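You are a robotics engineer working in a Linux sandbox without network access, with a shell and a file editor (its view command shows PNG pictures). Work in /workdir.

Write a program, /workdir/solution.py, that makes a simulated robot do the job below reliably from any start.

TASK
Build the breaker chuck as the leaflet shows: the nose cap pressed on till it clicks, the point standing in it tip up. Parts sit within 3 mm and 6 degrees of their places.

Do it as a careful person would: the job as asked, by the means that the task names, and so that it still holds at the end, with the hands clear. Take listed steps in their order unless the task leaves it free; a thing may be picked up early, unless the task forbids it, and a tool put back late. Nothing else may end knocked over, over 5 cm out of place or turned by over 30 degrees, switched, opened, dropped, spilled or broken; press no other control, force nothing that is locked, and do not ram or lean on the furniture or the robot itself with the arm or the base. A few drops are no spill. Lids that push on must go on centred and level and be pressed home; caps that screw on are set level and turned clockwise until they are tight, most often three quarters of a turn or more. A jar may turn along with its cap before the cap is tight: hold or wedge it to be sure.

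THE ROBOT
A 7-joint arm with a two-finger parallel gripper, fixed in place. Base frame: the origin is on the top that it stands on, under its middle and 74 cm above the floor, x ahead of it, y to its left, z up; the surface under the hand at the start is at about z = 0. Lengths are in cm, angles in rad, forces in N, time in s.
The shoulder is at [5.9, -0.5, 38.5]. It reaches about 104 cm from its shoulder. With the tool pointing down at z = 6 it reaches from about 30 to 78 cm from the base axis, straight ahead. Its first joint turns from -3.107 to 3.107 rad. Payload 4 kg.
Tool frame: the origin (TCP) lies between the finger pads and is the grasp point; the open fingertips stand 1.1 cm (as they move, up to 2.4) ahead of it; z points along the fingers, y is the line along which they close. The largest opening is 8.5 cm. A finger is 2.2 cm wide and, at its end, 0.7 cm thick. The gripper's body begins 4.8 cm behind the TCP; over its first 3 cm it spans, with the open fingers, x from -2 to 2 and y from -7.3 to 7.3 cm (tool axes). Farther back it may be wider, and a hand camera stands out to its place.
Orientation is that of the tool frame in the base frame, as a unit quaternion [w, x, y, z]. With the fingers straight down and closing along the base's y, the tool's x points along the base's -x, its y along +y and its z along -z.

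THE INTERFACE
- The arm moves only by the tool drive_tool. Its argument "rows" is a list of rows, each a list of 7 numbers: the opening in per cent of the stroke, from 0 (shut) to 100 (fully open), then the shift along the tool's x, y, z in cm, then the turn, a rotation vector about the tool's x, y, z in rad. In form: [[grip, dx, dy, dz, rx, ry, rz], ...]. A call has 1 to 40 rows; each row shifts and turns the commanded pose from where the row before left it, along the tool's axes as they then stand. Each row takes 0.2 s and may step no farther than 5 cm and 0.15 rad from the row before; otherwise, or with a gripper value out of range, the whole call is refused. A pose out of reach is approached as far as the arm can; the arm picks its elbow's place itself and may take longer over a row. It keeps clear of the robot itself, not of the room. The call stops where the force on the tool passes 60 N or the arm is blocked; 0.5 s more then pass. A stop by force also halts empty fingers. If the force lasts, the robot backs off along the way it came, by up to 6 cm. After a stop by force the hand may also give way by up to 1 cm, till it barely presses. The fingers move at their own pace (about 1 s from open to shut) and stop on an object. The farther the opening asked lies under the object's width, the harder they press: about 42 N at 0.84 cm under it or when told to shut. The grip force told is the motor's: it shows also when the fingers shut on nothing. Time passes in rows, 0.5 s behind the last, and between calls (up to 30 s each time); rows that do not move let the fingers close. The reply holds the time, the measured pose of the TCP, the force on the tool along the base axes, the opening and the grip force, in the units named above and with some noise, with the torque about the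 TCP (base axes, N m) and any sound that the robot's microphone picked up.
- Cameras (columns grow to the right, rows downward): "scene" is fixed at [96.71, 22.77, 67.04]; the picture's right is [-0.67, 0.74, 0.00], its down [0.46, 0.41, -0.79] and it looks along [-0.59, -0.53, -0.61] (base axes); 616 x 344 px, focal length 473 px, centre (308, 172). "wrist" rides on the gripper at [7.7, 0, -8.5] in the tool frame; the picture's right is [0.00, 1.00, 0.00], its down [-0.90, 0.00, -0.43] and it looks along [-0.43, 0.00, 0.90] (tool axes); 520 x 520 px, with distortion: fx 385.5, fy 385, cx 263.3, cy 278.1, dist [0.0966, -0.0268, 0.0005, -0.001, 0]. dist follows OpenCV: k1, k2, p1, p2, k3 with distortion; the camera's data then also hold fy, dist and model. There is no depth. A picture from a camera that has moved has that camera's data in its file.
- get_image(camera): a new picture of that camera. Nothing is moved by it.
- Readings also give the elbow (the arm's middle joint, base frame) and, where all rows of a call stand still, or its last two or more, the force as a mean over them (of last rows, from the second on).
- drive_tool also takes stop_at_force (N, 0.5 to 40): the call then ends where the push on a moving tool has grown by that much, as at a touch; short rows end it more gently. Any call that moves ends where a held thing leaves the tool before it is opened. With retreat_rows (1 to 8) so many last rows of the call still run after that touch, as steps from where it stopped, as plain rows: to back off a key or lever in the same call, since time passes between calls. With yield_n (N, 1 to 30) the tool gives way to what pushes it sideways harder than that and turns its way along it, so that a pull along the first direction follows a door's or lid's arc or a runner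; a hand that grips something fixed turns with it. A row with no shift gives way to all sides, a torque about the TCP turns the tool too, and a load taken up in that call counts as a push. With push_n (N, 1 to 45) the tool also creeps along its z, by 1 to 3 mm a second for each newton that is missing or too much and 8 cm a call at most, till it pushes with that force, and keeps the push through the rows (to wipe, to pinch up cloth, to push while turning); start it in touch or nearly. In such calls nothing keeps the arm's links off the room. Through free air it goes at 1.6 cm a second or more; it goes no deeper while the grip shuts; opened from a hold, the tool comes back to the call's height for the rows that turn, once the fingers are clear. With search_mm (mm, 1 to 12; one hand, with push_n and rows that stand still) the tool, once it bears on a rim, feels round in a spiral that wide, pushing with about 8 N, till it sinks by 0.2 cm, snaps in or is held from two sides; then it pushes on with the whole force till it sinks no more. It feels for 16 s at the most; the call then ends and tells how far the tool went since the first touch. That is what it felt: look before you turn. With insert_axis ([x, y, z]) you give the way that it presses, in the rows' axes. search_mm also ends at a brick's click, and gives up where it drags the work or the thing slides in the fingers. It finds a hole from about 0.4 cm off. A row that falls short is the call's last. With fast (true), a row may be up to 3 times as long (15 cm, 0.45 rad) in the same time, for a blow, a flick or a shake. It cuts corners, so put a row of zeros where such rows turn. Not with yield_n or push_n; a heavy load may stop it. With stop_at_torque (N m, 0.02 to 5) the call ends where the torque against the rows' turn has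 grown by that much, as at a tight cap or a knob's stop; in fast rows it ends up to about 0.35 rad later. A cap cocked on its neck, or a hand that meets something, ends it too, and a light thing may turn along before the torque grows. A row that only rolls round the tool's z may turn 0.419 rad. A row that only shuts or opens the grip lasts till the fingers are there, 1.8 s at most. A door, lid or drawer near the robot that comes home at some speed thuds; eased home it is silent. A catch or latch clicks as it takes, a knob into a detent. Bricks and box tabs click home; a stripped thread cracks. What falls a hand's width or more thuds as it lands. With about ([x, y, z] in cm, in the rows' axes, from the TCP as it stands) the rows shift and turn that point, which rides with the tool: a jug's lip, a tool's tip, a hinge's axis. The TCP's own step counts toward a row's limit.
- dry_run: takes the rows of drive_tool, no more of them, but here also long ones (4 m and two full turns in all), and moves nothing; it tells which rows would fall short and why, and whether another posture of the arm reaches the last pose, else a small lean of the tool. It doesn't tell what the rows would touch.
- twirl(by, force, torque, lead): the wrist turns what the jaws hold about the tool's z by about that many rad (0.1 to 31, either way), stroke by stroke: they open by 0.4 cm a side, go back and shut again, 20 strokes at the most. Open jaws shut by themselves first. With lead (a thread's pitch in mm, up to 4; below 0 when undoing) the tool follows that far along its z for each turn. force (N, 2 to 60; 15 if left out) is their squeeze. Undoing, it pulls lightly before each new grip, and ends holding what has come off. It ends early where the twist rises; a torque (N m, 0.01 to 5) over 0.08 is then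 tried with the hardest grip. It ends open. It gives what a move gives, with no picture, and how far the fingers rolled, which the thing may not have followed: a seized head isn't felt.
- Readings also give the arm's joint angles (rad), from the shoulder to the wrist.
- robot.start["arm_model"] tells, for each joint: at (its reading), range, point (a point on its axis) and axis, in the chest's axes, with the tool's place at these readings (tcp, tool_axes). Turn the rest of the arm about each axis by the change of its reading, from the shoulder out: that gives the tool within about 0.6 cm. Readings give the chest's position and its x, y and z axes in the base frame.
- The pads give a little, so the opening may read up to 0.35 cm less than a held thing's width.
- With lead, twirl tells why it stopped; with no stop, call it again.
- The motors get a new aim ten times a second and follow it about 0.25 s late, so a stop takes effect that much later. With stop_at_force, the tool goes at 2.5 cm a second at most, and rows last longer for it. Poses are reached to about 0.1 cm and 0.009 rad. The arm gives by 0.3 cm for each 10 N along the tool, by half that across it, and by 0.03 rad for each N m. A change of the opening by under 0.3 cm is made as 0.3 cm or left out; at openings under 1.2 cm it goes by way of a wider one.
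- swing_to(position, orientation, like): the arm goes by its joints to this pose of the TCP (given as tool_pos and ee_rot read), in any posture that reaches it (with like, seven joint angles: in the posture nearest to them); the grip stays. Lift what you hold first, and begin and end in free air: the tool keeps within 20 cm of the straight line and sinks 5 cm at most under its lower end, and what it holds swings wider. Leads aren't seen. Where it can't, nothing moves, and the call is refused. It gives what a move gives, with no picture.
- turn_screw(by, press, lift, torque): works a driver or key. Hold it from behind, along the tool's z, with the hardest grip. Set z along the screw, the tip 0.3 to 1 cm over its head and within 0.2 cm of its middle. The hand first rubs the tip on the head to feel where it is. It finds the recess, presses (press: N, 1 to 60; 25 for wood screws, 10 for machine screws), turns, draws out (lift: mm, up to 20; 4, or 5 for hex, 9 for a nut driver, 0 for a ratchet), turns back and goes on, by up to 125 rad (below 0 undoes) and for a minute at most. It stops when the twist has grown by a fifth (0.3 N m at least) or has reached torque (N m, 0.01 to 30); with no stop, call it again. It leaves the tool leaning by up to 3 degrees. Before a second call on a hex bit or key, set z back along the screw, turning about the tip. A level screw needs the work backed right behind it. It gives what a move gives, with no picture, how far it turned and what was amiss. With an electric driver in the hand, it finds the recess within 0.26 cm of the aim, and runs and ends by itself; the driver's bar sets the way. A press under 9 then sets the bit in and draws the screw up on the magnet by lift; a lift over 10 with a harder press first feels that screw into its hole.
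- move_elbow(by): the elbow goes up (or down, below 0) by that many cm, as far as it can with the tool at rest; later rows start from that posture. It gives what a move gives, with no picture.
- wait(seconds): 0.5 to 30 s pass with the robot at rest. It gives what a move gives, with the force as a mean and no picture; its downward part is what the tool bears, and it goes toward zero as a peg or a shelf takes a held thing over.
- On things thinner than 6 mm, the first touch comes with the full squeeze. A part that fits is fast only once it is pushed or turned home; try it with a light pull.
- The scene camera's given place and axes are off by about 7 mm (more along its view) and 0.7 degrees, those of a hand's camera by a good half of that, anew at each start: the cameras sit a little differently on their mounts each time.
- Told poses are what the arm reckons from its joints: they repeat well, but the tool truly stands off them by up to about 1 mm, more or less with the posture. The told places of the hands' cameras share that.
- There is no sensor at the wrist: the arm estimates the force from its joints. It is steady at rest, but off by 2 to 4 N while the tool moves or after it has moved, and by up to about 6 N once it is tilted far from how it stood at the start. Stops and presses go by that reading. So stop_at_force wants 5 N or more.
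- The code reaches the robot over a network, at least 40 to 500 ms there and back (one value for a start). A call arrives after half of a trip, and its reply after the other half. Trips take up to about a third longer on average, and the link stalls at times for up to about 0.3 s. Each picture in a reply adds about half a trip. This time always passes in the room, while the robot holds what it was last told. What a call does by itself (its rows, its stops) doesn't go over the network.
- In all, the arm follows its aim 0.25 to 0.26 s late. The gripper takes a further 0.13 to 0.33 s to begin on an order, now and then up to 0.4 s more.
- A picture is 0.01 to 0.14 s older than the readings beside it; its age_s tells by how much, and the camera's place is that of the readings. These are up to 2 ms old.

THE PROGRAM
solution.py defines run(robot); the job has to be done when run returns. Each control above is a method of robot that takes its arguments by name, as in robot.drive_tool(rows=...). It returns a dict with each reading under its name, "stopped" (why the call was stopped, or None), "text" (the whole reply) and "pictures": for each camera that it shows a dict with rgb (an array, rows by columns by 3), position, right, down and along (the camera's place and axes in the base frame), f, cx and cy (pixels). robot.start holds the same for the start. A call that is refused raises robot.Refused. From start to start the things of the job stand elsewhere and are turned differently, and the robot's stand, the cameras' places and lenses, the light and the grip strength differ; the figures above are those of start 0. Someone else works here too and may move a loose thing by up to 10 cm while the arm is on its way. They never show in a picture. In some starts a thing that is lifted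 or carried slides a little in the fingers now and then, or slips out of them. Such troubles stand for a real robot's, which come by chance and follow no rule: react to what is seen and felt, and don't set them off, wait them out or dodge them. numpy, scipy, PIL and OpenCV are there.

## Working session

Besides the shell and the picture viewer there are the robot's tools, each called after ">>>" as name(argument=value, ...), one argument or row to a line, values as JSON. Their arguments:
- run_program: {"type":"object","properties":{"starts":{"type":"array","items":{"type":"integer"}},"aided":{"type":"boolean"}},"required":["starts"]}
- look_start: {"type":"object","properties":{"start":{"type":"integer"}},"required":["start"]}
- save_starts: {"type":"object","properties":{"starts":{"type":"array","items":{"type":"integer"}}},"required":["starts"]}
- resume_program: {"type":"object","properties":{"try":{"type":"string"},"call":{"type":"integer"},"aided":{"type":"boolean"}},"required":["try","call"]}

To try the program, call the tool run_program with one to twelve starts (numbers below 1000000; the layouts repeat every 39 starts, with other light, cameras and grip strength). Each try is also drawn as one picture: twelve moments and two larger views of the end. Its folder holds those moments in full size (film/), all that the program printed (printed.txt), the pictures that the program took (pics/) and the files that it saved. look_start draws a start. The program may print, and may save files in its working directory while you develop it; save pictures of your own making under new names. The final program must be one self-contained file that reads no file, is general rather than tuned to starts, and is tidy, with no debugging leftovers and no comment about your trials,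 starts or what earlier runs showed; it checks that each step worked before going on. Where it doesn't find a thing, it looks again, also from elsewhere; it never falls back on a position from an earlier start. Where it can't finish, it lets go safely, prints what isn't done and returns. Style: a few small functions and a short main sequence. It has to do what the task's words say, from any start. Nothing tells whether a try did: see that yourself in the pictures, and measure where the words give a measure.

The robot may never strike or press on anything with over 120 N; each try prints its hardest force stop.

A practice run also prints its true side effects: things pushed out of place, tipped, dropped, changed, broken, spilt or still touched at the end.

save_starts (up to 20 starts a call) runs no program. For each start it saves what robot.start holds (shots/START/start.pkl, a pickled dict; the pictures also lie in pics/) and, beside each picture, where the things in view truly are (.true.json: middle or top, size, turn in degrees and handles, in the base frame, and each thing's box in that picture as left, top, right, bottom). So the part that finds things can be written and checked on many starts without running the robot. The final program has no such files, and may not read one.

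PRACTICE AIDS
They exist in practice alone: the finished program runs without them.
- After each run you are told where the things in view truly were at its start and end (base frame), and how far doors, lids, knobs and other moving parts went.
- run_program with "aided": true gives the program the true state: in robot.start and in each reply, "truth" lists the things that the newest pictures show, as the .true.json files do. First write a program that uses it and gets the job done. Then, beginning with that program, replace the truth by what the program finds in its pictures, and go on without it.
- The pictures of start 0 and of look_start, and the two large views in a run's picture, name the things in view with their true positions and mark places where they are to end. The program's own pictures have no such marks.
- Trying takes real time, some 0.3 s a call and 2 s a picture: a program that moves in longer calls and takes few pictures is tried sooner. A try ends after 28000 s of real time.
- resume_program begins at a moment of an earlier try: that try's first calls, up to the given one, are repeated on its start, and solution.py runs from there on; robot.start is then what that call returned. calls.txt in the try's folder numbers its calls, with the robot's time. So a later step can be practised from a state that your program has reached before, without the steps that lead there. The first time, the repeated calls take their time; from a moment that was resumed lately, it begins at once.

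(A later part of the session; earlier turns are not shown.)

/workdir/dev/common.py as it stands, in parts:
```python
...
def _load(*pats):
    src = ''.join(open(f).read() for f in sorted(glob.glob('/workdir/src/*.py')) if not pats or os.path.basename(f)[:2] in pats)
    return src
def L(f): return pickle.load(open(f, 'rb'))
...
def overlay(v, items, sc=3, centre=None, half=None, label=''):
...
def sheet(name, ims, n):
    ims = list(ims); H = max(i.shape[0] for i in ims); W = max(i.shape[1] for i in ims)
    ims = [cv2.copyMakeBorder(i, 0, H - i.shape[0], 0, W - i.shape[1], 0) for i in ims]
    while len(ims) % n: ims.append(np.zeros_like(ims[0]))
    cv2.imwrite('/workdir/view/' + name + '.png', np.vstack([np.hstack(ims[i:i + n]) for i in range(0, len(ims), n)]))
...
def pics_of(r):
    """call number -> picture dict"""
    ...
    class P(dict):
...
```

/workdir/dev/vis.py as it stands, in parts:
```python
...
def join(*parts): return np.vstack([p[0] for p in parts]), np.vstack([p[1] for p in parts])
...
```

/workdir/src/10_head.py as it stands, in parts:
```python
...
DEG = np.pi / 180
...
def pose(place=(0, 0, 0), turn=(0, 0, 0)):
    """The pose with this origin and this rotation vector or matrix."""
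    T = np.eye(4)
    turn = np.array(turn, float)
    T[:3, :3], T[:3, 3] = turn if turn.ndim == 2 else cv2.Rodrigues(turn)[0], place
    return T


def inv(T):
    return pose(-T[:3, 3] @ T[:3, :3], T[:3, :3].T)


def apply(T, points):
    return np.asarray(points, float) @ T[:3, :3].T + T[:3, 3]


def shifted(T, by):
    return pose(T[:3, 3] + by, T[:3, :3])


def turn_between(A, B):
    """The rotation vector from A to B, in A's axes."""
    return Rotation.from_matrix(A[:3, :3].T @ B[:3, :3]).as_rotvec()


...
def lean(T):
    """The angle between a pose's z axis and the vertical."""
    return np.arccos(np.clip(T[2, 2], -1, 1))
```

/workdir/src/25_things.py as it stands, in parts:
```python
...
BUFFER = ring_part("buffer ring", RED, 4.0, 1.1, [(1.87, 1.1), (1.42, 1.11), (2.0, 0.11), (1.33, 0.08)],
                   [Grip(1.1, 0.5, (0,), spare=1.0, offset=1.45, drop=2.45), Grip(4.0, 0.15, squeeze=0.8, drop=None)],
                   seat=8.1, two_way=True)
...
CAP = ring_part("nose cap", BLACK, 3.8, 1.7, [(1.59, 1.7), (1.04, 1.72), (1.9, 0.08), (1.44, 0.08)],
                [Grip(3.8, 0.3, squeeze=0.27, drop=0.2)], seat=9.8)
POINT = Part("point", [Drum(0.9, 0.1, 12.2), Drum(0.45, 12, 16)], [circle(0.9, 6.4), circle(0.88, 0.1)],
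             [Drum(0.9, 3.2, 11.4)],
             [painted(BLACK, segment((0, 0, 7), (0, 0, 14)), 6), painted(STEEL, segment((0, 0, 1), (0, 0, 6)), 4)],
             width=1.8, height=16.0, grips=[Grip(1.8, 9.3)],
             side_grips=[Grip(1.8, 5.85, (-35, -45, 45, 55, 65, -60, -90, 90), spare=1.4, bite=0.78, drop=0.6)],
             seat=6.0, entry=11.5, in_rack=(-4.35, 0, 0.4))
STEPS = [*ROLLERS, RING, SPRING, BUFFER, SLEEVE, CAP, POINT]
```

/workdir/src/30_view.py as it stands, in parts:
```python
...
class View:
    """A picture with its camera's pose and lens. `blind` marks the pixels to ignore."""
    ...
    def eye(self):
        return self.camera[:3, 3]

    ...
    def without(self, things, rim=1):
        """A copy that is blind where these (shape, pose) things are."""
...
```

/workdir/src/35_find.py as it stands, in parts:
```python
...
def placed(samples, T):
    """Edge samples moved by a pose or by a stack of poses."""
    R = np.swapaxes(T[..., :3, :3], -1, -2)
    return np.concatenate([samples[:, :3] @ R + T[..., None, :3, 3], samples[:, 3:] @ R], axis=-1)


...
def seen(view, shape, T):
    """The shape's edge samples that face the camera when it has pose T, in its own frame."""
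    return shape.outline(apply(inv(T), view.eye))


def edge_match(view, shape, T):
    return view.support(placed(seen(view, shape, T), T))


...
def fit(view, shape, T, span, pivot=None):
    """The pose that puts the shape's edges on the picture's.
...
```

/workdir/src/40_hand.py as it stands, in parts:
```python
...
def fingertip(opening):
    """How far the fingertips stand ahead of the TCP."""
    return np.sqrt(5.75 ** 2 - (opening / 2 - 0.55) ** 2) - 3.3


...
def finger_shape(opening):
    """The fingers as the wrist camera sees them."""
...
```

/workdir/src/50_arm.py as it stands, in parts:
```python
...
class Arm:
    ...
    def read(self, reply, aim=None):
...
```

```bash
cd /workdir && cat runs/014_start1/log.txt | grep -v travel | cut -c1-220 | head -150
```

```text
[0] spot spindle 0.51 [46.02 29.72 -0.  ] 0.0
[0] spot rack 0.79 [26.83 30.63 -0.  ] 0.0
[0] spot leaflet 0.88 [35.56 57.53 -0.  ] 0.0
[0] spot grip sleeve 0.8 [59.19 32.67  0.  ] 0.0
[0] spot buffer ring 0.88 [70.86 27.08 -0.  ] 0.0
[0] spot locking ring 0.87 [38.32 13.07 -0.  ] 0.0
[0] spot nose cap 0.72 [28.44 37.84 -0.  ] 0.0
[0] spot coil spring 0.74 [70.77 34.39 -0.  ] 0.0
[4] spot nose cap 0.61 [69.28 34.05  0.  ] 0.0
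[6] rack ends [0.56 0.21] 0.87
[8] calib [44.32 29.65 -0.65] 8.98 0.78
[11] calib [44.65 29.46 -0.09] 9.19 0.63
[14] calib [44.21 29.45 -0.48] 9.37 0.64
[17] calib [44.54 29.29 -0.71] 8.97 0.74
[17] mount [ 0.05  0.25 -0.43] [ 0.2   0.18 -0.15] spindle [44.45 29.54] 9.33 rms px 0.74
[17] pockets [2.72 2.28]
[17] plan first locking roller [29.23 31.29  2.  ] lean 0.0 cost 3.33 tilt 15.0 yaw 24.18
[21] rack [24.94 30.47  0.  ] 0.87 part 0.59
[21] plan first locking roller [29.24 31.18  2.  ] lean 0.0 cost 3.03 tilt 15.0 yaw 24.4
[25] gripped 1.2 20.1 off [ 0.01 -0.02 -0.03]
[28] in hand [-0.16  0.01 -0.03] -0.05 [-0.12 -0.01 -0.14] -2.44 [0.48 0.52] w 1.2 20.2 TRUE [29.5, 31.3, 11.4] tilt 0 in tool [-0.27 -0.03  2.67] 
[31] in hand [-0.01 -0.01 -0.01] -0.15 [ 0.01 -0.02 -0.08] -1.74 [0.62 0.6 ] w 1.2 20.0 TRUE [47.4, 30.0, 15.1] tilt 0 in tool [-0.32  0.04  2.75] 
[34] in hand [ 0.01  0.   -0.01] -0.14 [ 0.23 -0.01 -0.19] 0.22 [0.44 0.5 ] w 1.2 20.3 TRUE [46.4, 29.9, 5.6] tilt 0 in tool [-0.28 -0.04  2.68] 
[34] line up [ 0.06  0.06 -0.02] spindle [-0.05  0.03 -0.05] aim off [-0.07 -0.02 -0.03] [-0.01 -0.29 -0.02]
[36] push [0.04 0.02 0.  ] [ 2.1 -0.3  3.6] 1.2 True
[37] at release TRUE [46.5, 29.9, 3.8] tilt 0 in tool [-0.24  0.02  2.67]
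[41] check first locking roller [-0.07  0.06  0.2 ] 0.14 0.43 0.5 TRUE [46.5, 29.9, 3.8] tilt 0 in tool [ 1.89 -0.04 13.65]
[41] plan second locking roller [25.15 30.5   2.  ] lean 0.0 cost 13.81 tilt 20.0 yaw 9.4
[44] rack [24.85 30.5  -0.  ] 0.84 part 0.48
[44] plan second locking roller [25.06 30.54  2.  ] lean 0.0 cost 13.65 tilt 20.0 yaw 9.39
[48] gripped 1.2 19.6 off [-0.01  0.01 -0.06]
[51] in hand [-0.19  0.02 -0.04] 0.09 [-0.07 -0.01 -0.2 ] -1.84 [0.58 0.57] w 1.2 19.8 TRUE [25.3, 30.6, 11.4] tilt 0 in tool [-0.17 -0.05  2.78] 
[52] HEARD thud
[52] STOP the held thing left the tool; the commanded pose is now the measured one
[52] SETBACK the second locking roller slipped in the fingers TRUE [31.1, 26.3, 0.6] tilt 90 in tool [ 2.82  0.95 12.62]
[53] in hand [ 0. -0.  0.] -0.0 [-0.  -0.  -0.2] -0.44 [-0.07 -0.05] w 0.2 0.1 TRUE [31.1, 26.3, 0.6] tilt 90 in tool [ 2.83  0.93 12.63] 
[57] spot second locking roller 0.66 [32.21 25.54  0.6 ] 90.0
[57] plan second locking roller [32.21 25.54  0.6 ] lean 90.0 cost 17.32 tilt 45.0 yaw -31.39
[60] close second locking roller 0.9 [31.72 26.05  0.6 ] 90.0
[60] plan second locking roller [31.72 26.05  0.6 ] lean 90.0 cost 16.98 tilt 45.0 yaw -27.47
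[64] gripped 1.2 19.0 off [-0.04  0.04 -0.03]
[67] in hand [-0.15  0.06  0.  ] 0.03 [-0.06  0.01  0.4 ] -9.63 [0.32 0.47] w 1.2 18.6 TRUE [31.2, 26.4, 8.6] tilt 90 in tool [ 0.7  -0.05  2.16] 
[72] in hand [-0.07 -0.09 -0.  ] 0.23 [ 0.21 -0.08  1.05] -14.45 [0.63 0.75] w 1.2 19.9 TRUE [41.5, 29.1, 15.8] tilt 1 in tool [0.78 0.02 2.28] 
[75] in hand [0.02 0.   0.  ] 0.1 [0.18 0.01 0.7 ] -2.96 [0.61 0.78] w 1.2 19.2 TRUE [42.4, 29.1, 6.3] tilt 1 in tool [0.72 0.06 2.27] 
[75] line up [-0.09  0.07 -0.05] spindle [-0.09  0.07 -0.06] aim off [ 0.02 -0.01 -0.01] [0.17 0.06 0.08]
[77] push [ 0.02  0.04 -0.17] [-0.5 -0.3 -0.4] 1.2 True
[78] at release TRUE [42.4, 29.2, 4.9] tilt 0 in tool [0.81 0.09 2.28]
[82] check second locking roller [0.   0.   0.01] 0.1 0.64 0.57 TRUE [42.5, 29.3, 3.8] tilt 0 in tool [-7.35 -0.03 11.84]
[82] plan locking ring [36.62 13.36 -0.  ] lean 0.0 cost 2.72 tilt 12.0 yaw 150.0
[87] close locking ring 0.77 [36.62 13.01 -0.  ] 0.0
[87] plan locking ring [36.62 13.01 -0.  ] lean 0.0 cost 2.04 tilt 12.0 yaw 150.0
[91] between [0.08 0.02 0.41] 0.75 TRUE [36.6, 13.0, 1.1] tilt 0 in tool [-0.28  0.01  2.05]
[92] gripped 5.92 19.6 off [-0.01  0.02 -0.01]
[95] in hand [-0.1  -0.01 -0.04] -0.24 [-0.1  -0.01 -0.1 ] -0.9 [0.8  0.82] w 5.92 19.5 TRUE [36.6, 13.0, 9.1] tilt 0 in tool [-0.25 -0.04  2.07] 
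[98] in hand [-0.01 -0.   -0.02] -0.24 [-0.01 -0.   -0.1 ] -1.06 [0.78 0.8 ] w 5.92 20.3 TRUE [44.6, 29.6, 16.2] tilt 0 in tool [-0.25  0.1   2.12] 
[100] in hand [ 0.01 -0.   -0.01] -0.06 [ 0.01 -0.   -0.05] -0.34 [0.77 0.77] w 5.92 19.8 TRUE [44.5, 29.5, 12.7] tilt 0 in tool [-0.29  0.04  2.11] 
[100] line up [0.1  0.09 0.01] spindle [ 0.05  0.07 -0.04] aim off [-0.06  0.01 -0.03] [ 0.13 -0.21 -0.03]
[102] push [-0.07  0.06 -0.05] [ 1.8 -0.3  2. ] 5.92 True
[103] at release TRUE [44.5, 29.7, 4.7] tilt 0 in tool [-0.23  0.04  2.07]
[107] check locking ring [ 0.06 -0.   -0.15] 0.17 0.62 0.62 TRUE [44.5, 29.7, 4.7] tilt 0 in tool [-2.31 -0.02 11.5 ]
[107] plan coil spring [70.77 34.39 -0.  ] lean 0.0 cost 2.31 tilt 12.0 yaw 15.0
[111] close coil spring 0.47 [70.61 27.66  0.  ] 0.0
[111] plan coil spring [70.61 27.66  0.  ] lean 0.0 cost 1.86 tilt 12.0 yaw 30.0
[113] close coil spring 0.33 [70.87 27.19  0.  ] 0.0
[116] spot coil spring 0.2 [65.94 42.71 -0.  ] 0.0
[118] spot coil spring 0.26 [31.54 31.68  0.  ] 0.0
[119] spot coil spring 0.64 [-9.81  7.86  1.8 ] 90.0
[119] SETBACK the fingers can't get at the coil spring TRUE [69.7, 33.9, 1.2] tilt 0 in tool [-2.43  2.02 40.64]
[119] SETBACK the fingers can't get at the coil spring TRUE [69.7, 33.9, 1.2] tilt 0 in tool [-2.43  2.02 40.64]
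[119] SETBACK the fingers can't get at the coil spring TRUE [69.7, 33.9, 1.2] tilt 0 in tool [-2.43  2.02 40.64]
[119] SETBACK the fingers can't get at the coil spring TRUE [69.7, 33.9, 1.2] tilt 0 in tool [-2.43  2.02 40.64]
[119] SETBACK the fingers can't get at the coil spring TRUE [69.7, 33.9, 1.2] tilt 0 in tool [-2.43  2.02 40.64]
[119] SETBACK the fingers can't get at the coil spring TRUE [69.7, 33.9, 1.2] tilt 0 in tool [-2.43  2.02 40.64]
```

```bash
cd /workdir && cat dev/slides.py; grep -h "in hand" runs/014_start9/log.txt | cut -c1-230; grep -v travel runs/014_start9/log.txt | sed -n '/plan point/,$p' | head -40 | cut -c1-230
```

```text
import re,sys,glob,numpy as np
for d in sys.argv[1:]:
    ref=None
    for l in open(d+'/log.txt'):
        if 'gripped' in l: ref=None; seq=[]
        if '] plan' in l: name=l.split('plan')[1].split('[')[0]
        m=re.search(r'(in hand|at release).*tilt (\d+) in tool \[(.*?)\]',l)
        if m:
            p=np.array(m.group(3).split(),float)
            if ref is None: ref=p
            if 0.22<np.linalg.norm(p-ref)<3 or int(m.group(2))>4: print(d[5:],l.split()[0],name,m.group(1),(p-ref).round(2),'tilt',m.group(2))
[28] in hand [-0.01 -0.01 -0.01] -0.12 [-0.08 -0.01 -0.01] -1.76 [0.69 0.68] w 1.19 38.1 TRUE [29.5, 26.2, 11.4] tilt 0 in tool [-0.44  0.03  2.73] 
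[31] in hand [-0.02  0.   -0.  ] -0.03 [-0.09 -0.    0.03] -0.79 [0.65 0.65] w 1.19 37.6 TRUE [47.5, 25.1, 15.1] tilt 1 in tool [-0.47 -0.04  2.69] 
[34] in hand [ 0.01  0.01 -0.  ] -0.1 [ 0.05  0.01 -0.03] -0.18 [0.44 0.44] w 1.19 37.8 TRUE [46.5, 24.9, 5.6] tilt 1 in tool [-0.45  0.02  2.71] 
[51] in hand [-0.08 -0.01 -0.01] -0.12 [-0.07 -0.01 -0.04] -1.83 [0.59 0.61] w 1.19 39.2 TRUE [25.3, 25.6, 11.4] tilt 0 in tool [-0.54  0.03  2.72] 
[54] in hand [ 0.   -0.01 -0.01] -0.15 [-0.06 -0.01  0.01] -1.35 [0.64 0.62] w 1.19 39.6 TRUE [41.6, 24.1, 15.1] tilt 0 in tool [-0.49 -0.03  2.72] 
[57] in hand [ 0.01 -0.   -0.  ] -0.14 [ 0.08 -0.   -0.06] -0.36 [0.45 0.46] w 1.19 39.2 TRUE [42.6, 24.3, 5.6] tilt 0 in tool [-0.49  0.02  2.7 ] 
[75] in hand [-0.08 -0.01 -0.06] -0.2 [-0.07 -0.01 -0.13] -1.15 [0.7  0.73] w 5.97 38.9 TRUE [32.6, 38.0, 9.1] tilt 0 in tool [-0.16 -0.02  2.1 ] 
[78] in hand [ 0.02 -0.   -0.05] -0.12 [ 0.03 -0.   -0.11] -0.57 [0.76 0.79] w 5.97 38.5 TRUE [44.6, 24.6, 16.3] tilt 0 in tool [-0.22  0.    2.11] 
[80] in hand [ 0.01  0.   -0.02] 0.01 [ 0.02 -0.   -0.05] -0.12 [0.74 0.75] w 5.97 38.2 TRUE [44.5, 24.6, 12.8] tilt 0 in tool [-0.23  0.02  2.08] 
[99] in hand [-0.1  -0.02  0.01] 0.2 [-0.12 -0.02  0.05] 0.42 [0.77 0.78] w 3.6 36.5 TRUE [72.7, 24.8, 9.2] tilt 0 in tool [-0.06 -0.04  1.77] 
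[101] in hand [-0.01  0.01  0.01] 0.06 [ 0.08  0.01 -0.09] -2.32 [0.67 0.69] w 3.6 36.4 TRUE [44.5, 24.6, 16.3] tilt 0 in tool [-0.04  0.01  1.81] 
[103] in hand [ 0.01 -0.01  0.  ] -0.0 [ 0.1  -0.   -0.13] -2.2 [0.71 0.71] w 3.6 36.4 TRUE [44.5, 24.6, 12.7] tilt 0 in tool [-0.01  0.02  1.86] 
[121] in hand [ 0.04  0.03 -0.  ] 0.1 [ 0.06  0.03 -0.04] 0.22 [0.8  0.81] w 1.09 42.8 TRUE [44.3, 37.7, 8.7] tilt 2 in tool [ 0.02 -1.5   2.32] 
[124] in hand [-0.01  0.    0.  ] -0.14 [-0.01  0.    0.  ] -0.17 [0.77 0.77] w 1.09 43.0 TRUE [44.5, 24.6, 15.6] tilt 1 in tool [ 0.   -1.48  2.38] 
[126] in hand [-0.  0.  0.] -0.04 [-0.01  0.01  0.01] 0.01 [0.74 0.74] w 1.09 42.8 TRUE [44.5, 24.7, 12.2] tilt 1 in tool [ 0.06 -1.45  2.35] 
[147] in hand [-0.1  -0.01  0.04] 0.3 [-0.11 -0.02  0.07] 0.51 [0.71 0.73] w 5.35 36.0 TRUE [81.0, 34.9, 9.9] tilt 0 in tool [-0.49  0.01  2.07] 
[151] in hand [ 0.01 -0.01  0.  ] 0.35 [-0.01 -0.01  0.05] 1.09 [0.62 0.65] w 5.35 35.7 TRUE [44.6, 24.6, 17.1] tilt 0 in tool [-0.44  0.03  2.02] 
[153] in hand [-0.01 -0.    0.02] 0.47 [-0.02 -0.01  0.05] 0.77 [0.64 0.65] w 5.35 35.6 TRUE [44.6, 24.5, 13.6] tilt 0 in tool [-0.5  -0.02  2.06] 
[171] in hand [ 0.01 -0.01 -0.02] -0.04 [ 0.03 -0.01 -0.08] -0.13 [0.87 0.87] w 3.6 2.2 TRUE [59.4, 30.0, 8.9] tilt 0 in tool [-0.16 -0.01  1.86] 
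[174] in hand [ 0.   -0.   -0.01] 0.06 [ 0.02 -0.   -0.05] -0.04 [0.81 0.81] w 3.6 2.4 TRUE [44.5, 24.6, 16.0] tilt 0 in tool [-0.12 -0.03  1.88] 
[176] in hand [ 0.01 -0.    0.01] 0.08 [ 0.   -0.    0.03] 0.39 [0.77 0.77] w 3.76 8.3 TRUE [44.4, 24.6, 12.6] tilt 0 in tool [-0.12 -0.06  1.86] 
[198] in hand [-0.1   0.05 -0.  ] 0.33 [ 0.23  0.01 -1.64] 0.35 [0.69 0.85] w 1.82 37.3 TRUE [20.7, 24.9, 15.2] tilt 0 in tool [-0.81  0.05  5.11] 
[200] in hand [-0.    0.02 -0.  ] 0.07 [-0.23 -0.01 -0.36] -11.2 [0.52 0.7 ] w 1.82 37.7 TRUE [44.5, 24.4, 22.3] tilt 1 in tool [-0.88 -0.02  5.12] 
[202] in hand [ 0.11 -0.02 -0.  ] -0.11 [-0.37 -0.04 -0.34] -11.22 [0.61 0.68] w 1.82 37.7 TRUE [44.4, 24.4, 18.8] tilt 1 in tool [-0.8  -0.01  5.13] 
[207] in hand [ 0.09 -0.03 -0.  ] 0.08 [-0.32 -0.01 -0.4 ] -10.78 [0.63 0.66] w 1.82 37.9 TRUE [44.5, 24.5, 18.8] tilt 0 in tool [-0.84  0.06  5.13] 
[212] in hand [ 0.11 -0.02 -0.  ] -0.11 [ 0.26 -0.02 -0.24] 0.38 [0.67 0.71] w 1.82 37.2 TRUE [44.5, 24.6, 18.8] tilt 0 in tool [-0.83 -0.    5.19] 
[216] in hand [ 0.08 -0.02  0.  ] -0.55 [-0.13  0.    0.13] -6.99 [0.36 0.6 ] w 1.82 37.8 TRUE [44.5, 24.7, 14.0] tilt 1 in tool [-0.96 -0.05  5.15] SLID
[188] plan point [20.76 24.87  0.4 ] lean 0.0 cost 1.11 tilt 12.0 yaw -170.68
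[191] rack [25.04 25.57 -0.  ] 0.96 part 0.68
[191] plan point [20.74 24.87  0.4 ] lean 0.0 cost 0.94 tilt 12.0 yaw -170.78
[195] gripped 1.82 38.2 off [0.08 0.01 0.04]
[198] in hand [-0.1   0.05 -0.  ] 0.33 [ 0.23  0.01 -1.64] 0.35 [0.69 0.85] w 1.82 37.3 TRUE [20.7, 24.9, 15.2] tilt 0 in tool [-0.81  0.05  5.11] 
[200] in hand [-0.    0.02 -0.  ] 0.07 [-0.23 -0.01 -0.36] -11.2 [0.52 0.7 ] w 1.82 37.7 TRUE [44.5, 24.4, 22.3] tilt 1 in tool [-0.88 -0.02  5.12] 
[202] in hand [ 0.11 -0.02 -0.  ] -0.11 [-0.37 -0.04 -0.34] -11.22 [0.61 0.68] w 1.82 37.7 TRUE [44.4, 24.4, 18.8] tilt 1 in tool [-0.8  -0.01  5.13] 
[202] line up [0.03 0.23 0.05] spindle [-0.02  0.06  0.02] aim off [-0.05 -0.06 -0.03] [ 0.03  0.07 -0.27]
[204] STOP stopped in row 27: the force on the tool changed by as much as was asked; the commanded pose now lies on the r
[204] push [0.05 0.01 1.29] [ 0.4  1.  -1.6] 1.82 False
[205] STOP stopped in row 4: the force on the tool changed by as much as was asked; the commanded pose now lies on the ro
[205] push [0.04 0.03 1.28] [ 1.3  1.4 -0.8] 1.82 False
[207] in hand [ 0.09 -0.03 -0.  ] 0.08 [-0.32 -0.01 -0.4 ] -10.78 [0.63 0.66] w 1.82 37.9 TRUE [44.5, 24.5, 18.8] tilt 0 in tool [-0.84  0.06  5.13] 
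[207] line up [0.05 0.22 0.05] spindle [0.01 0.1  0.01] aim off [-0.04 -0.04 -0.03] [ 0.01 -0.06 -0.3 ]
[209] STOP stopped in row 26: the force on the tool changed by as much as was asked; the commanded pose now lies on the r
[209] push [-0.    0.05  1.28] [-0.1  0.5 -2. ] 1.82 False
[210] STOP stopped in row 4: the force on the tool changed by as much as was asked; the commanded pose now lies on the ro
[210] push [0.01 0.05 1.28] [ 0.4  0.  -3. ] 1.82 False
[212] in hand [ 0.11 -0.02 -0.  ] -0.11 [ 0.26 -0.02 -0.24] 0.38 [0.67 0.71] w 1.82 37.2 TRUE [44.5, 24.6, 18.8] tilt 0 in tool [-0.83 -0.    5.19] 
[212] line up [ 0.02  0.27 -0.  ] spindle [0.03 0.1  0.02] aim off [ 0.01 -0.05  0.02] [ 0.    0.09 -0.31]
[214] STOP stopped in row 27: the force on the tool changed by as much as was asked; the commanded pose now lies on the r
[214] push [ 0.   -0.03  1.28] [ 0.1  0.2 -1.3] 1.82 False
[215] STOP stopped in row 4: the force on the tool changed by as much as was asked; the commanded pose now lies on the ro
[215] push [ 0.   -0.04  1.29] [ 0.3 -0.7 -1.8] 1.82 False
[215] SETBACK the point doesn't go in TRUE [44.5, 24.7, 14.0] tilt 1 in tool [-0.95 -0.07  5.16]
[216] in hand [ 0.08 -0.02  0.  ] -0.55 [-0.13  0.    0.13] -6.99 [0.36 0.6 ] w 1.82 37.8 TRUE [44.5, 24.7, 14.0] tilt 1 in tool [-0.96 -0.05  5.15] SLID
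[217] set down [63.16 32.99  0.  ] 0.0 0.41
[220] STOP stopped in row 7: the force on the tool changed by as much as was asked; the commanded pose now lies on the ro
[222] plan point [63.16 32.99  0.  ] lean 0.0 cost 0.29 tilt 12.0 yaw 90.0
[224] close point 0.28 [51.67 32.12 -0.  ] 0.0
[227] spot point 0.31 [61.44 49.09  0.9 ] 90.0
[229] spot point 0.37 [39.74 47.67  0.9 ] 90.0
[230] spot point 0.54 [87.76 46.36  0.9 ] 90.0
[232] spot point 0.47 [32.17 27.42  0.9 ] 90.0
[234] spot point 0.6 [ 64.6  -11.98   0.9 ] 90.0
[234] plan point [ 64.6  -11.98   0.9 ] lean 90.0 cost 1.15 tilt 60.0 yaw 9.29
[237] close point 0.51 [ 45.25 -15.77   0.9 ] 90.0
[237] plan point [ 45.25 -15.77   0.9 ] lean 90.0 cost 1.85 tilt 65.0 yaw 9.14
[240] close point 0.5 [ 65.43 -12.62   0.9 ] 90.0
[240] plan point [ 65.43 -12.62   0.9 ] lean 90.0 cost 1.11 tilt 45.0 yaw 9.32
```

```bash
cd /workdir && python dev/slides.py runs/012_* runs/013_* runs/014_* 2>&1 | cut -c1-200; cat > dev/s1.py <<'E'
from common import *
exec(_load()); exec(open('dev/devtail.py').read().split('#EXPERIMENT')[0])
parts = {p.name: p for p in STEPS}
def data(runs):
    for d in runs:
        R = L(d + '/records.pkl'); P = pics_of(d)
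        for r in R:
            if r['kind'] != 'hand': continue
            part = parts[r['part']]
            key = {'point': 'breaker point'}.get(part.name, ' '.join(part.name.split()[-2:]))
            ts = [t for t in r['truth'] if key in t['name']]
            if not ts: continue
            T = r['tool'] @ shifted(r['hold'], r['bias'])
            mid = apply(T, part.height / 2 * Z)
            t = min(ts, key=lambda t: np.linalg.norm(np.array(t['centre']) - mid))
            v = View(P[r['n']]); v.camera = r['tool'] @ r['mount']; v = v.without([(finger_shape(r['width']), r['tool'])])
            yield d, r, part, v, T, np.array(t['centre']) - mid, t['tilt']
if __name__ == '__main__':
    for d, r, part, v, T, off, tilt in data(sorted(glob.glob('runs/014_*'))):
        if np.linalg.norm(off) > 0.33 and np.linalg.norm(off) < 3 or part is POINT: print(d, r['n'], part.name, off, tilt, lean(T) / DEG)
E
python dev/s1.py
```

```text
012_start16 [73]  locking ring  in hand [0. 0. 0.] tilt 7
012_start20 [88]  locking ring  in hand [-0.22  0.05  0.04] tilt 13
012_start20 [90]  locking ring  in hand [-0.21 -0.07  0.  ] tilt 3
012_start20 [94]  locking ring  at release [-0.22 -0.02  0.06] tilt 2
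012_start6 [219]  point  in hand [ 0.01 -0.05  0.22] tilt 0
012_start6 [221]  point  in hand [ 0.   -0.02  0.22] tilt 0
012_start6 [224]  point  at release [0.   0.05 0.26] tilt 1
014_start1 [53]  second locking roller  in hand [3.   0.98 9.85] tilt 90
014_start1 [67]  second locking roller  in hand [0. 0. 0.] tilt 90
014_start20 [231]  point  in hand [0.01 0.07 0.21] tilt 0
014_start4 [94]  locking ring  in hand [-0.38  0.01  0.06] tilt 1
014_start4 [96]  locking ring  in hand [-0.38 -0.04 -0.01] tilt 1
014_start4 [99]  locking ring  at release [-0.33 -0.04  0.04] tilt 1
014_start6 [209]  nose cap  at release [-0.05 -0.1  -0.03] tilt 6
014_start8 [57]  second locking roller  in hand [0.07 0.21 0.02] tilt 1
014_start8 [63]  second locking roller  at release [0.01 0.22 0.04] tilt 1
runs/014_start1 67 second locking roller [ 0.71 -0.31 -0.01] 90 90.06389479993013
runs/014_start1 72 second locking roller [-0.    0.04  0.75] 1 0.2364769239140037
runs/014_start1 75 second locking roller [-0.09 -0.12  0.71] 1 0.19205266089217438
runs/014_start1 95 locking ring [-0.19  0.06  0.44] 0 0.08610180413895147
runs/014_start1 98 locking ring [0.02 0.15 0.43] 0 0.10759907521095556
runs/014_start1 100 locking ring [-0.    0.09  0.45] 0 0.24321930891431384
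runs/014_start16 213 point [ 0.01  0.05 -0.02] 0 0.0791268584900507
runs/014_start16 215 point [ 0.04  0.11 -0.  ] 0 0.33773912443033755
runs/014_start16 217 point [0.03 0.15 0.03] 0 0.3219437020226542
runs/014_start20 28 first locking roller [ 0.18 -0.09 -1.94] 0 0.10407320637299758
runs/014_start20 228 point [ 0.13 -0.05  0.03] 0 0.19122311531876304
runs/014_start20 231 point [ 0.08 -0.04 -0.17] 0 0.2467681123616408
runs/014_start20 233 point [ 0.   -0.04 -0.1 ] 0 0.07328694606118023
runs/014_start3 83 locking ring [0.22 0.09 0.38] 0 0.1711340079675234
runs/014_start3 86 locking ring [0.19 0.12 0.36] 0 0.2936154604109016
runs/014_start3 88 locking ring [0.29 0.14 0.3 ] 0 0.2719179449549279
runs/014_start3 206 point [0.04 0.12 0.09] 0 0.23417800013244866
runs/014_start3 208 point [0.13 0.03 0.02] 0 0.07343483974746622
runs/014_start3 210 point [0.16 0.12 0.1 ] 0 0.14727352334085067
runs/014_start4 96 locking ring [-0.1   0.07  0.31] 1 0.3648278935546783
runs/014_start4 159 grip sleeve [-0.01  0.06 -0.4 ] 0 0.1381861115818132
runs/014_start4 210 point [-0.06  0.06  0.01] 0 0.05598177411799815
runs/014_start4 212 point [0.02 0.12 0.01] 0 0.324316877700207
runs/014_start4 214 point [-0.07  0.12  0.05] 0 0.12003075890292382
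runs/014_start6 90 locking ring [-0.04 -0.27  0.23] 0 0.2333739213384027
runs/014_start6 229 point [ 0.1  -0.03 -0.03] 0 0.4346750811570144
runs/014_start6 231 point [ 0.06  0.06 -0.03] 1 0.2336225502674443
runs/014_start6 233 point [ 0.1   0.05 -0.02] 1 0.08085704135917945
runs/014_start8 79 locking ring [0.24 0.1  0.27] 0 0.1308197112452934
runs/014_start8 83 locking ring [-0.05  0.21  0.37] 0 0.2048851462822394
runs/014_start8 85 locking ring [-0.05  0.2   0.35] 0 0.3270109927740157
runs/014_start8 103 coil spring [0.14 0.34 0.21] 0 0.3060796391726466
runs/014_start8 106 coil spring [-0.07  0.15  0.35] 0 0.19843084749553155
runs/014_start8 108 coil spring [-0.06  0.17  0.32] 0 0.38805252442831273
runs/014_start8 128 buffer ring [-0.18  0.2   0.29] 1 0.3683473695290332
runs/014_start8 130 buffer ring [-0.17  0.23  0.25] 1 0.39416839711813295
runs/014_start8 206 point [-0.04  0.03  0.03] 0 0.23863198120496262
runs/014_start8 208 point [ 0.07 -0.01  0.04] 0 0.0932387194104704
runs/014_start8 210 point [0.04 0.05 0.07] 0 0.22916060254728116
runs/014_start9 198 point [ 0.    0.04 -1.25] 0 0.21373943779695276
runs/014_start9 200 point [-0.03 -0.21 -1.27] 1 0.05516000399751051
runs/014_start9 202 point [-0.06 -0.14 -1.27] 1 0.07667207495817842
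runs/014_start9 207 point [ 0.02 -0.06 -1.27] 0 0.07809898935066832
runs/014_start9 212 point [-0.03  0.05 -1.32] 0 0.10600847101918436
runs/014_start9 216 point [-0.05  0.02 -1.31] 1 0.08798517962080116
```

```bash
cd /workdir && cat > dev/s2.py <<'E'
exec(open('dev/s1.py').read().split("if __name__")[0])
ims = []
for d, r, part, v, T, off, tilt in data(['runs/014_start9', 'runs/014_start20', 'runs/014_start3']):
    if part is POINT and len(ims) < 12 and r['n'] in (198, 200, 202, 228, 231, 233):
        ims.append(overlay(v, [placed(seen(v, part, T), T)], 2, apply(T, 6 * Z), 300, f'{d[-8:]} {r["n"]} {off}'))
sheet('a', ims, 3)
E
python dev/s2.py
```

```text
(no output)
```

View /workdir/view/a.png

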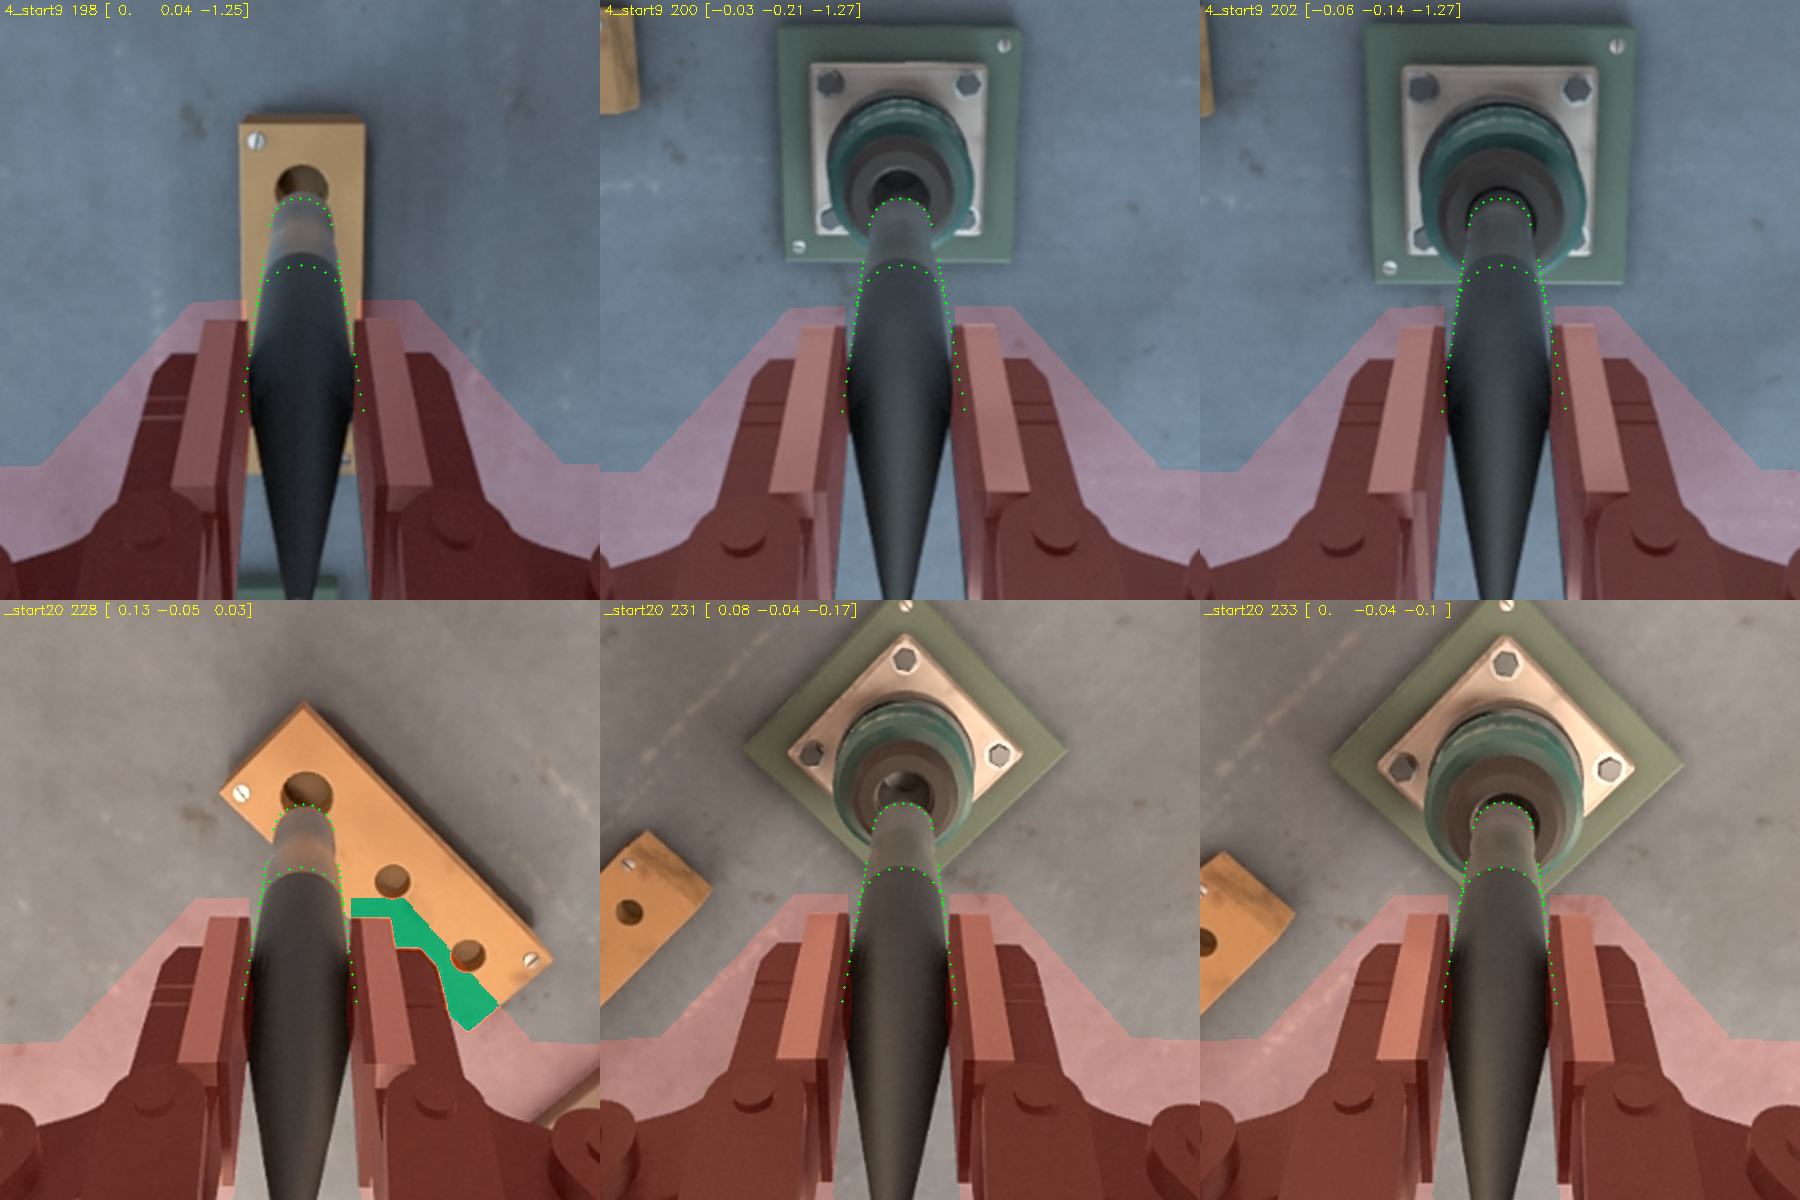

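```bash
cd /workdir && cat > dev/s3.py <<'E'
exec(open('dev/s1.py').read().split("if __name__")[0])
import collections
rows = []
for d, r, part, v, T, off, tilt in data(sorted(glob.glob('runs/014_*'))):
    if np.linalg.norm(off) > 3: continue
    tool = r['tool']; offset = abs(r['hold'][1, 3]) > 1
    flat = min(r['width'] / part.width, 1) if part in (BUFFER, CAP) and not offset else 1
    shape = copy(part); shape.edges = [edge * np.tile([1, flat, 1], 2) for edge in part.edges]
    pivot = pose(apply(tool, (fingertip(r['width']) - 1.1) * Z), Rotation.align_vectors([tool[:3, 1], T[:3, 2]], [Y, Z])[0].as_matrix())
    roll = 0.04 if offset else 0.003
    H = [fit(v, shape, T, s, pivot) for s in ([0.08, 0.06, 0.04, roll, 0.008 + roll, 0], [0.06, 0.06, 1.6, roll, 0.008 + roll, 0], [0.3, 0.06, 0.3, roll, 0.22, 0])]
    m = np.array([edge_match(v, shape, P) for P in H])
    D = [inv(pivot) @ P @ inv(T) @ pivot for P in H]
    true = (off + r['bias'] @ tool[:3, :3].T) @ pivot[:3, :3]
    rows.append((part.name, m[1] - m[0], m[2] - m[0]))
    if m[1] - m[0] > 0.04 or m[2] - m[0] > 0.08 or abs(true[2]) > 0.3 or tilt > 3:
        print(d[-7:], r['n'], part.name[:12], 'true', true, tilt, '| m', m, 'slide', D[1][:3, 3], 'rot', D[2][:3, 3], round(turn_between(np.eye(4), D[2])[1] / DEG, 1))
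print(len(rows))
E
python dev/s3.py
```

```text
_start1 28 first lockin true [-0.24 -0.03 -0.  ] 0 | m [0.48 0.54 0.52] slide [ 0.01 -0.01 -0.19] rot [-0.13 -0.01 -0.13] -2.5
_start1 67 second locki true [-0.01 -0.05  0.78] 90 | m [0.32 0.49 0.46] slide [-0.03 -0.01  0.67] rot [-0.08  0.02  0.32] -9.6
_start1 72 second locki true [-0.   -0.04  0.75] 1 | m [0.63 0.59 0.64] slide [ 0.   -0.08  0.37] rot [ 0.05 -0.09  0.28] -11.6
_start1 75 second locki true [0.11 0.1  0.71] 1 | m [0.61 0.63 0.69] slide [ 0.02 -0.    0.1 ] rot [ 0.1  -0.01  0.33] -3.5
start20 28 first lockin true [-0.13  0.15 -1.94] 0 | m [-0.04  0.24  0.29] slide [-0.   -0.01 -1.21] rot [-0.37  0.03 -0.28] 11.0
_start3 83 locking ring true [-0.07  0.04  0.07] 0 | m [0.68 0.76 0.77] slide [-0.12  0.    0.17] rot [-0.13  0.    0.17] -0.1
_start4 94 locking ring true [ 0.3  -0.04 -0.11] 1 | m [0.34 0.32 0.83] slide [0.   0.   0.11] rot [ 0.35 -0.   -0.22] 0.3
_start4 159 grip sleeve true [-0.01 -0.04 -0.48] 0 | m [0.37 0.73 0.73] slide [-0.04  0.06 -0.56] rot [-0.05  0.06 -0.55] -0.4
_start9 198 point true [ 0.01  0.05 -1.25] 0 | m [0.69 0.86 0.8 ] slide [ 0.02  0.03 -1.11] rot [-0.13  0.04 -0.52] -0.3
_start9 200 point true [ 0.2  -0.07 -1.27] 1 | m [0.52 0.62 0.56] slide [ 0.01  0.01 -0.71] rot [-0.44 -0.03 -0.09] -11.8
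_start9 202 point true [ 0.13 -0.08 -1.27] 1 | m [0.61 0.57 0.68] slide [ 0.01 -0.01 -0.81] rot [-0.45 -0.04 -0.1 ] -11.3
_start9 207 point true [ 0.06  0.01 -1.27] 0 | m [0.63 0.7  0.68] slide [ 0.01 -0.02 -1.15] rot [-0.39 -0.02 -0.09] -10.6
_start9 212 point true [-0.05 -0.02 -1.32] 0 | m [0.67 0.63 0.73] slide [ 0.02 -0.02  0.26] rot [ 0.28 -0.02 -0.05] 0.8
_start9 216 point true [-0.03 -0.04 -1.31] 1 | m [0.36 0.46 0.59] slide [ 0.01 -0.03 -2.09] rot [-0.12  0.01 -0.03] -7.2
184
```

```bash
cd /workdir && grep -h "] close" runs/014_*/log.txt | awk '{ $1=""; print }' | sed 's/\[.*\]//' | sort | awk '{k=$2" "$3; if ($2=="point") {k=$2; v=$3; l=$4} else if ($2=="first"||$2=="second") {k="roller"; v=$5; l=$6} else {v=$4; l=$5}; a[k]=a[k]" "v(l>1?"L":"")} END {for (k in a) print k, a[k]}'; echo; grep -h "] check" runs/014_*/log.txt | sed 's/TRUE.*//' | awk '{print $3,$4, $(NF-1), $NF}' | sort | awk '{k=$1" "$2; if ($1=="point") k=$1; a[k]=a[k]" "$3"/"$4} END {for (k in a) print k, a[k]}'; cat dev/f4.py dev/v1.py dev/x2.py
```

```text
nose cap  0.58/0.72 0.63/0.65 0.66/0.75 0.75/0.75 0.8/0.8 0.8/0.86 0.83/0.88
second locking  0.44/0.46 0.45/0.43 0.45/0.44 0.46/0.42 0.46/0.42 0.47/0.48 0.5/0.46 0.64/0.57
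grip sleeve  0.61/0.58 0.64/0.43 0.67/0.58 0.68/0.67 0.71/0.67 0.73/0.43 0.85/0.56
locking ring  0.56/0.52 0.57/0.47 0.58/0.58 0.58/0.6 0.58/0.64 0.59/0.61 0.61/0.6 0.62/0.62
first locking  0.01/0.03 0.38/0.28 0.42/0.45 0.43/0.5 0.44/0.37 0.45/0.45 0.46/0.36 0.48/0.51 0.51/0.52 0.53/0.51
coil spring  0.54/0.37 0.54/0.4 0.57/0.57 0.63/0.41 0.63/0.53 0.63/0.64 0.67/0.5
buffer ring  0.56/0.43 0.57/0.39 0.58/0.5 0.59/0.4 0.6/0.5 0.61/0.34 0.66/0.35
point  0.41/0.22 0.44/0.3 0.48/0.31 0.56/0.41 0.61/0.41 0.47/0.3 0.54/0.41 0.44/0.33
from common import *
exec(_load()); exec(open('dev/devtail.py').read().split('#EXPERIMENT')[0])
things = {t.name: t for t in [SPINDLE, RACK, LEAFLET, *STEPS]}
ims=[]
for d in sorted(glob.glob('runs/013_*')):
    R=[r for r in L(d+'/records.pkl') if r['kind']=='fallen']; P=pics_of(d)
    for r in R:
        if r['part']=='all': continue
        part=things[r['part']]
        if sys.argv[1] not in part.name: continue
        v=View(P[r['n']]); v.camera=r['tool']@r['mount']
        v=v.without([(finger_shape(r['width']),r['tool'])]+[(things[k],T) for k,T in r['where'].items() if k!=part.name])
        key={'point':'breaker point'}.get(part.name,' '.join(part.name.split()[-2:]))
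        ts=[t for t in r['truth'] if key in t['name'] and t['centre'][2]<2.5 and t['centre'][2]>0]
        ts=[t for t in ts if v.shows(v.project(np.array([t['centre']])))[0]]
        out=[]
        for rest in part.rests:
            t0=time.process_time(); T,q=find(v,part,v.eye,45,[rest]); c=apply(T,part.height/2*Z)
            t=min(ts,key=lambda t:np.linalg.norm(c-t['centre'])) if ts else None
            out.append(f"{q:.2f} y{(heading(T[:3,2])/DEG-(t['yaw'] if t else 0))%360:.0f} d{np.linalg.norm((c-t['centre'])[:2]) if t else -1:5.2f} {time.process_time()-t0:.1f}s")
        print(d[-7:],r['n'],f"h{v.eye[2]:.0f}",[t['tilt'] for t in ts],' | '.join(out),flush=True)
from common import *
exec(_load()); exec(open('dev/devtail.py').read().split('#EXPERIMENT')[0])
names={SPINDLE:'spindle',RACK:'rack',LEAFLET:'leaflet',SLEEVE:'sleeve',BUFFER:'buffer',RING:'locking ring',CAP:'nose cap',SPRING:'spring'}
for s in range(int(sys.argv[1]),39,2):
    st=L(f'shots/{s}/start.pkl'); tr=json.load(open(glob.glob(f'shots/{s}/pics/*scene*.true.json')[0]))
    tr=tr['things'] if isinstance(tr,dict) else tr
    where={}; t0=time.process_time(); spot(View(st['pictures']['scene']),where,list(names)); out=[]
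    for th,k in names.items():
        t=[t for t in tr if k in t['name']]
        if th in where:
            d=np.linalg.norm(where[th][:2,3]-np.array(t[0].get('centre',t[0].get('middle')))[:2]) if t else 99
            if d>3: out.append(f'BAD {k} {d:.1f}')
        elif t: out.append(f'miss {k}')
    print(s,round(time.process_time()-t0,1),out,flush=True)
def run(robot):
    arm, where = Arm(robot), {}
    survey(arm, where); state(arm, where, 'surveyed')
    rng = np.random.default_rng(int(abs(robot.start['tool_pos'][0]) * 1000 + robot.start['pictures']['wrist']['rgb'].mean() * 100))
    spots = []
    for part in [*ROLLERS, POINT, RING, SLEEVE, CAP, SPRING]:
        try:
            flip = part in (RING, SLEEVE, CAP, SPRING)
            if flip: part.grips = [replace(part.grips[0], tilts=(60, 52))]
            grip, hold = take(arm, where, part)
            S = np.array([arm.model.foot + r * level(a * DEG) for r in (42, 48, 54, 60, 66) for a in range(-90, 91, 5)])
            room = np.min([shape.distance(apply(inv(T), S + Z)) for shape, T in obstacles(where, part)] + [np.linalg.norm(S - s, axis=1) - 4 for s in spots], 0)
            far = np.linalg.norm(S - where[SPINDLE][:3, 3], axis=1)
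            p = S[np.argmin(far + 8 * np.maximum(9 - room, 0) + 6 * rng.random(len(S)))]; spots.append(p)
            ang = (100 if part is SPRING else 150) * DEG if flip else 30 * DEG
            places = np.array([pose(p + h * Z, a * Z) @ pose(turn=ang * Y) for a in YAWS for h in (5, 8, 11)])
            cost = arm.model.cost(places @ inv(hold), [0, 4], hand_balls(grip.width + 2), obstacles(where)) + places[:, 2, 3]
            if not np.isfinite(cost.min()):
                places = np.array([pose(p + h * Z, a * Z) @ pose(turn=125 * DEG * Y) for a in YAWS for h in (5, 8, 11)])
                cost = arm.model.cost(places @ inv(hold), [0, 4], hand_balls(grip.width + 2), obstacles(where)) + places[:, 2, 3]
            arm.travel(places[cost.argmin()] @ inv(hold), where, load_balls(part, hold))
            arm.grip(8.5); arm.rise(6)
            for d, yaw, tilt in ((32, None, 25), (17, None, 30), (17, 2, 10)):
                view = look_at(arm, where, p, d, yaw, tilt * DEG)
                record('fallen', part=part.name, where={k.name: v for k, v in where.items()}, tool=arm.tool, mount=arm.mount, width=arm.width)
            note(part.name, truth(arm, part), level=-1)
        except Setback as why:
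            note('SETBACK', why, level=-1); arm.grip(8.5); arm.rise(6)
    for p in spots[:4]:
        with suppress(Setback):
            look_at(arm, where, p, 45); record('fallen', part='all', where={k.name: v for k, v in where.items()}, tool=arm.tool, mount=arm.mount, width=arm.width)awk: cmd. line:1: error: attempt to use non-function `v' in function call
```

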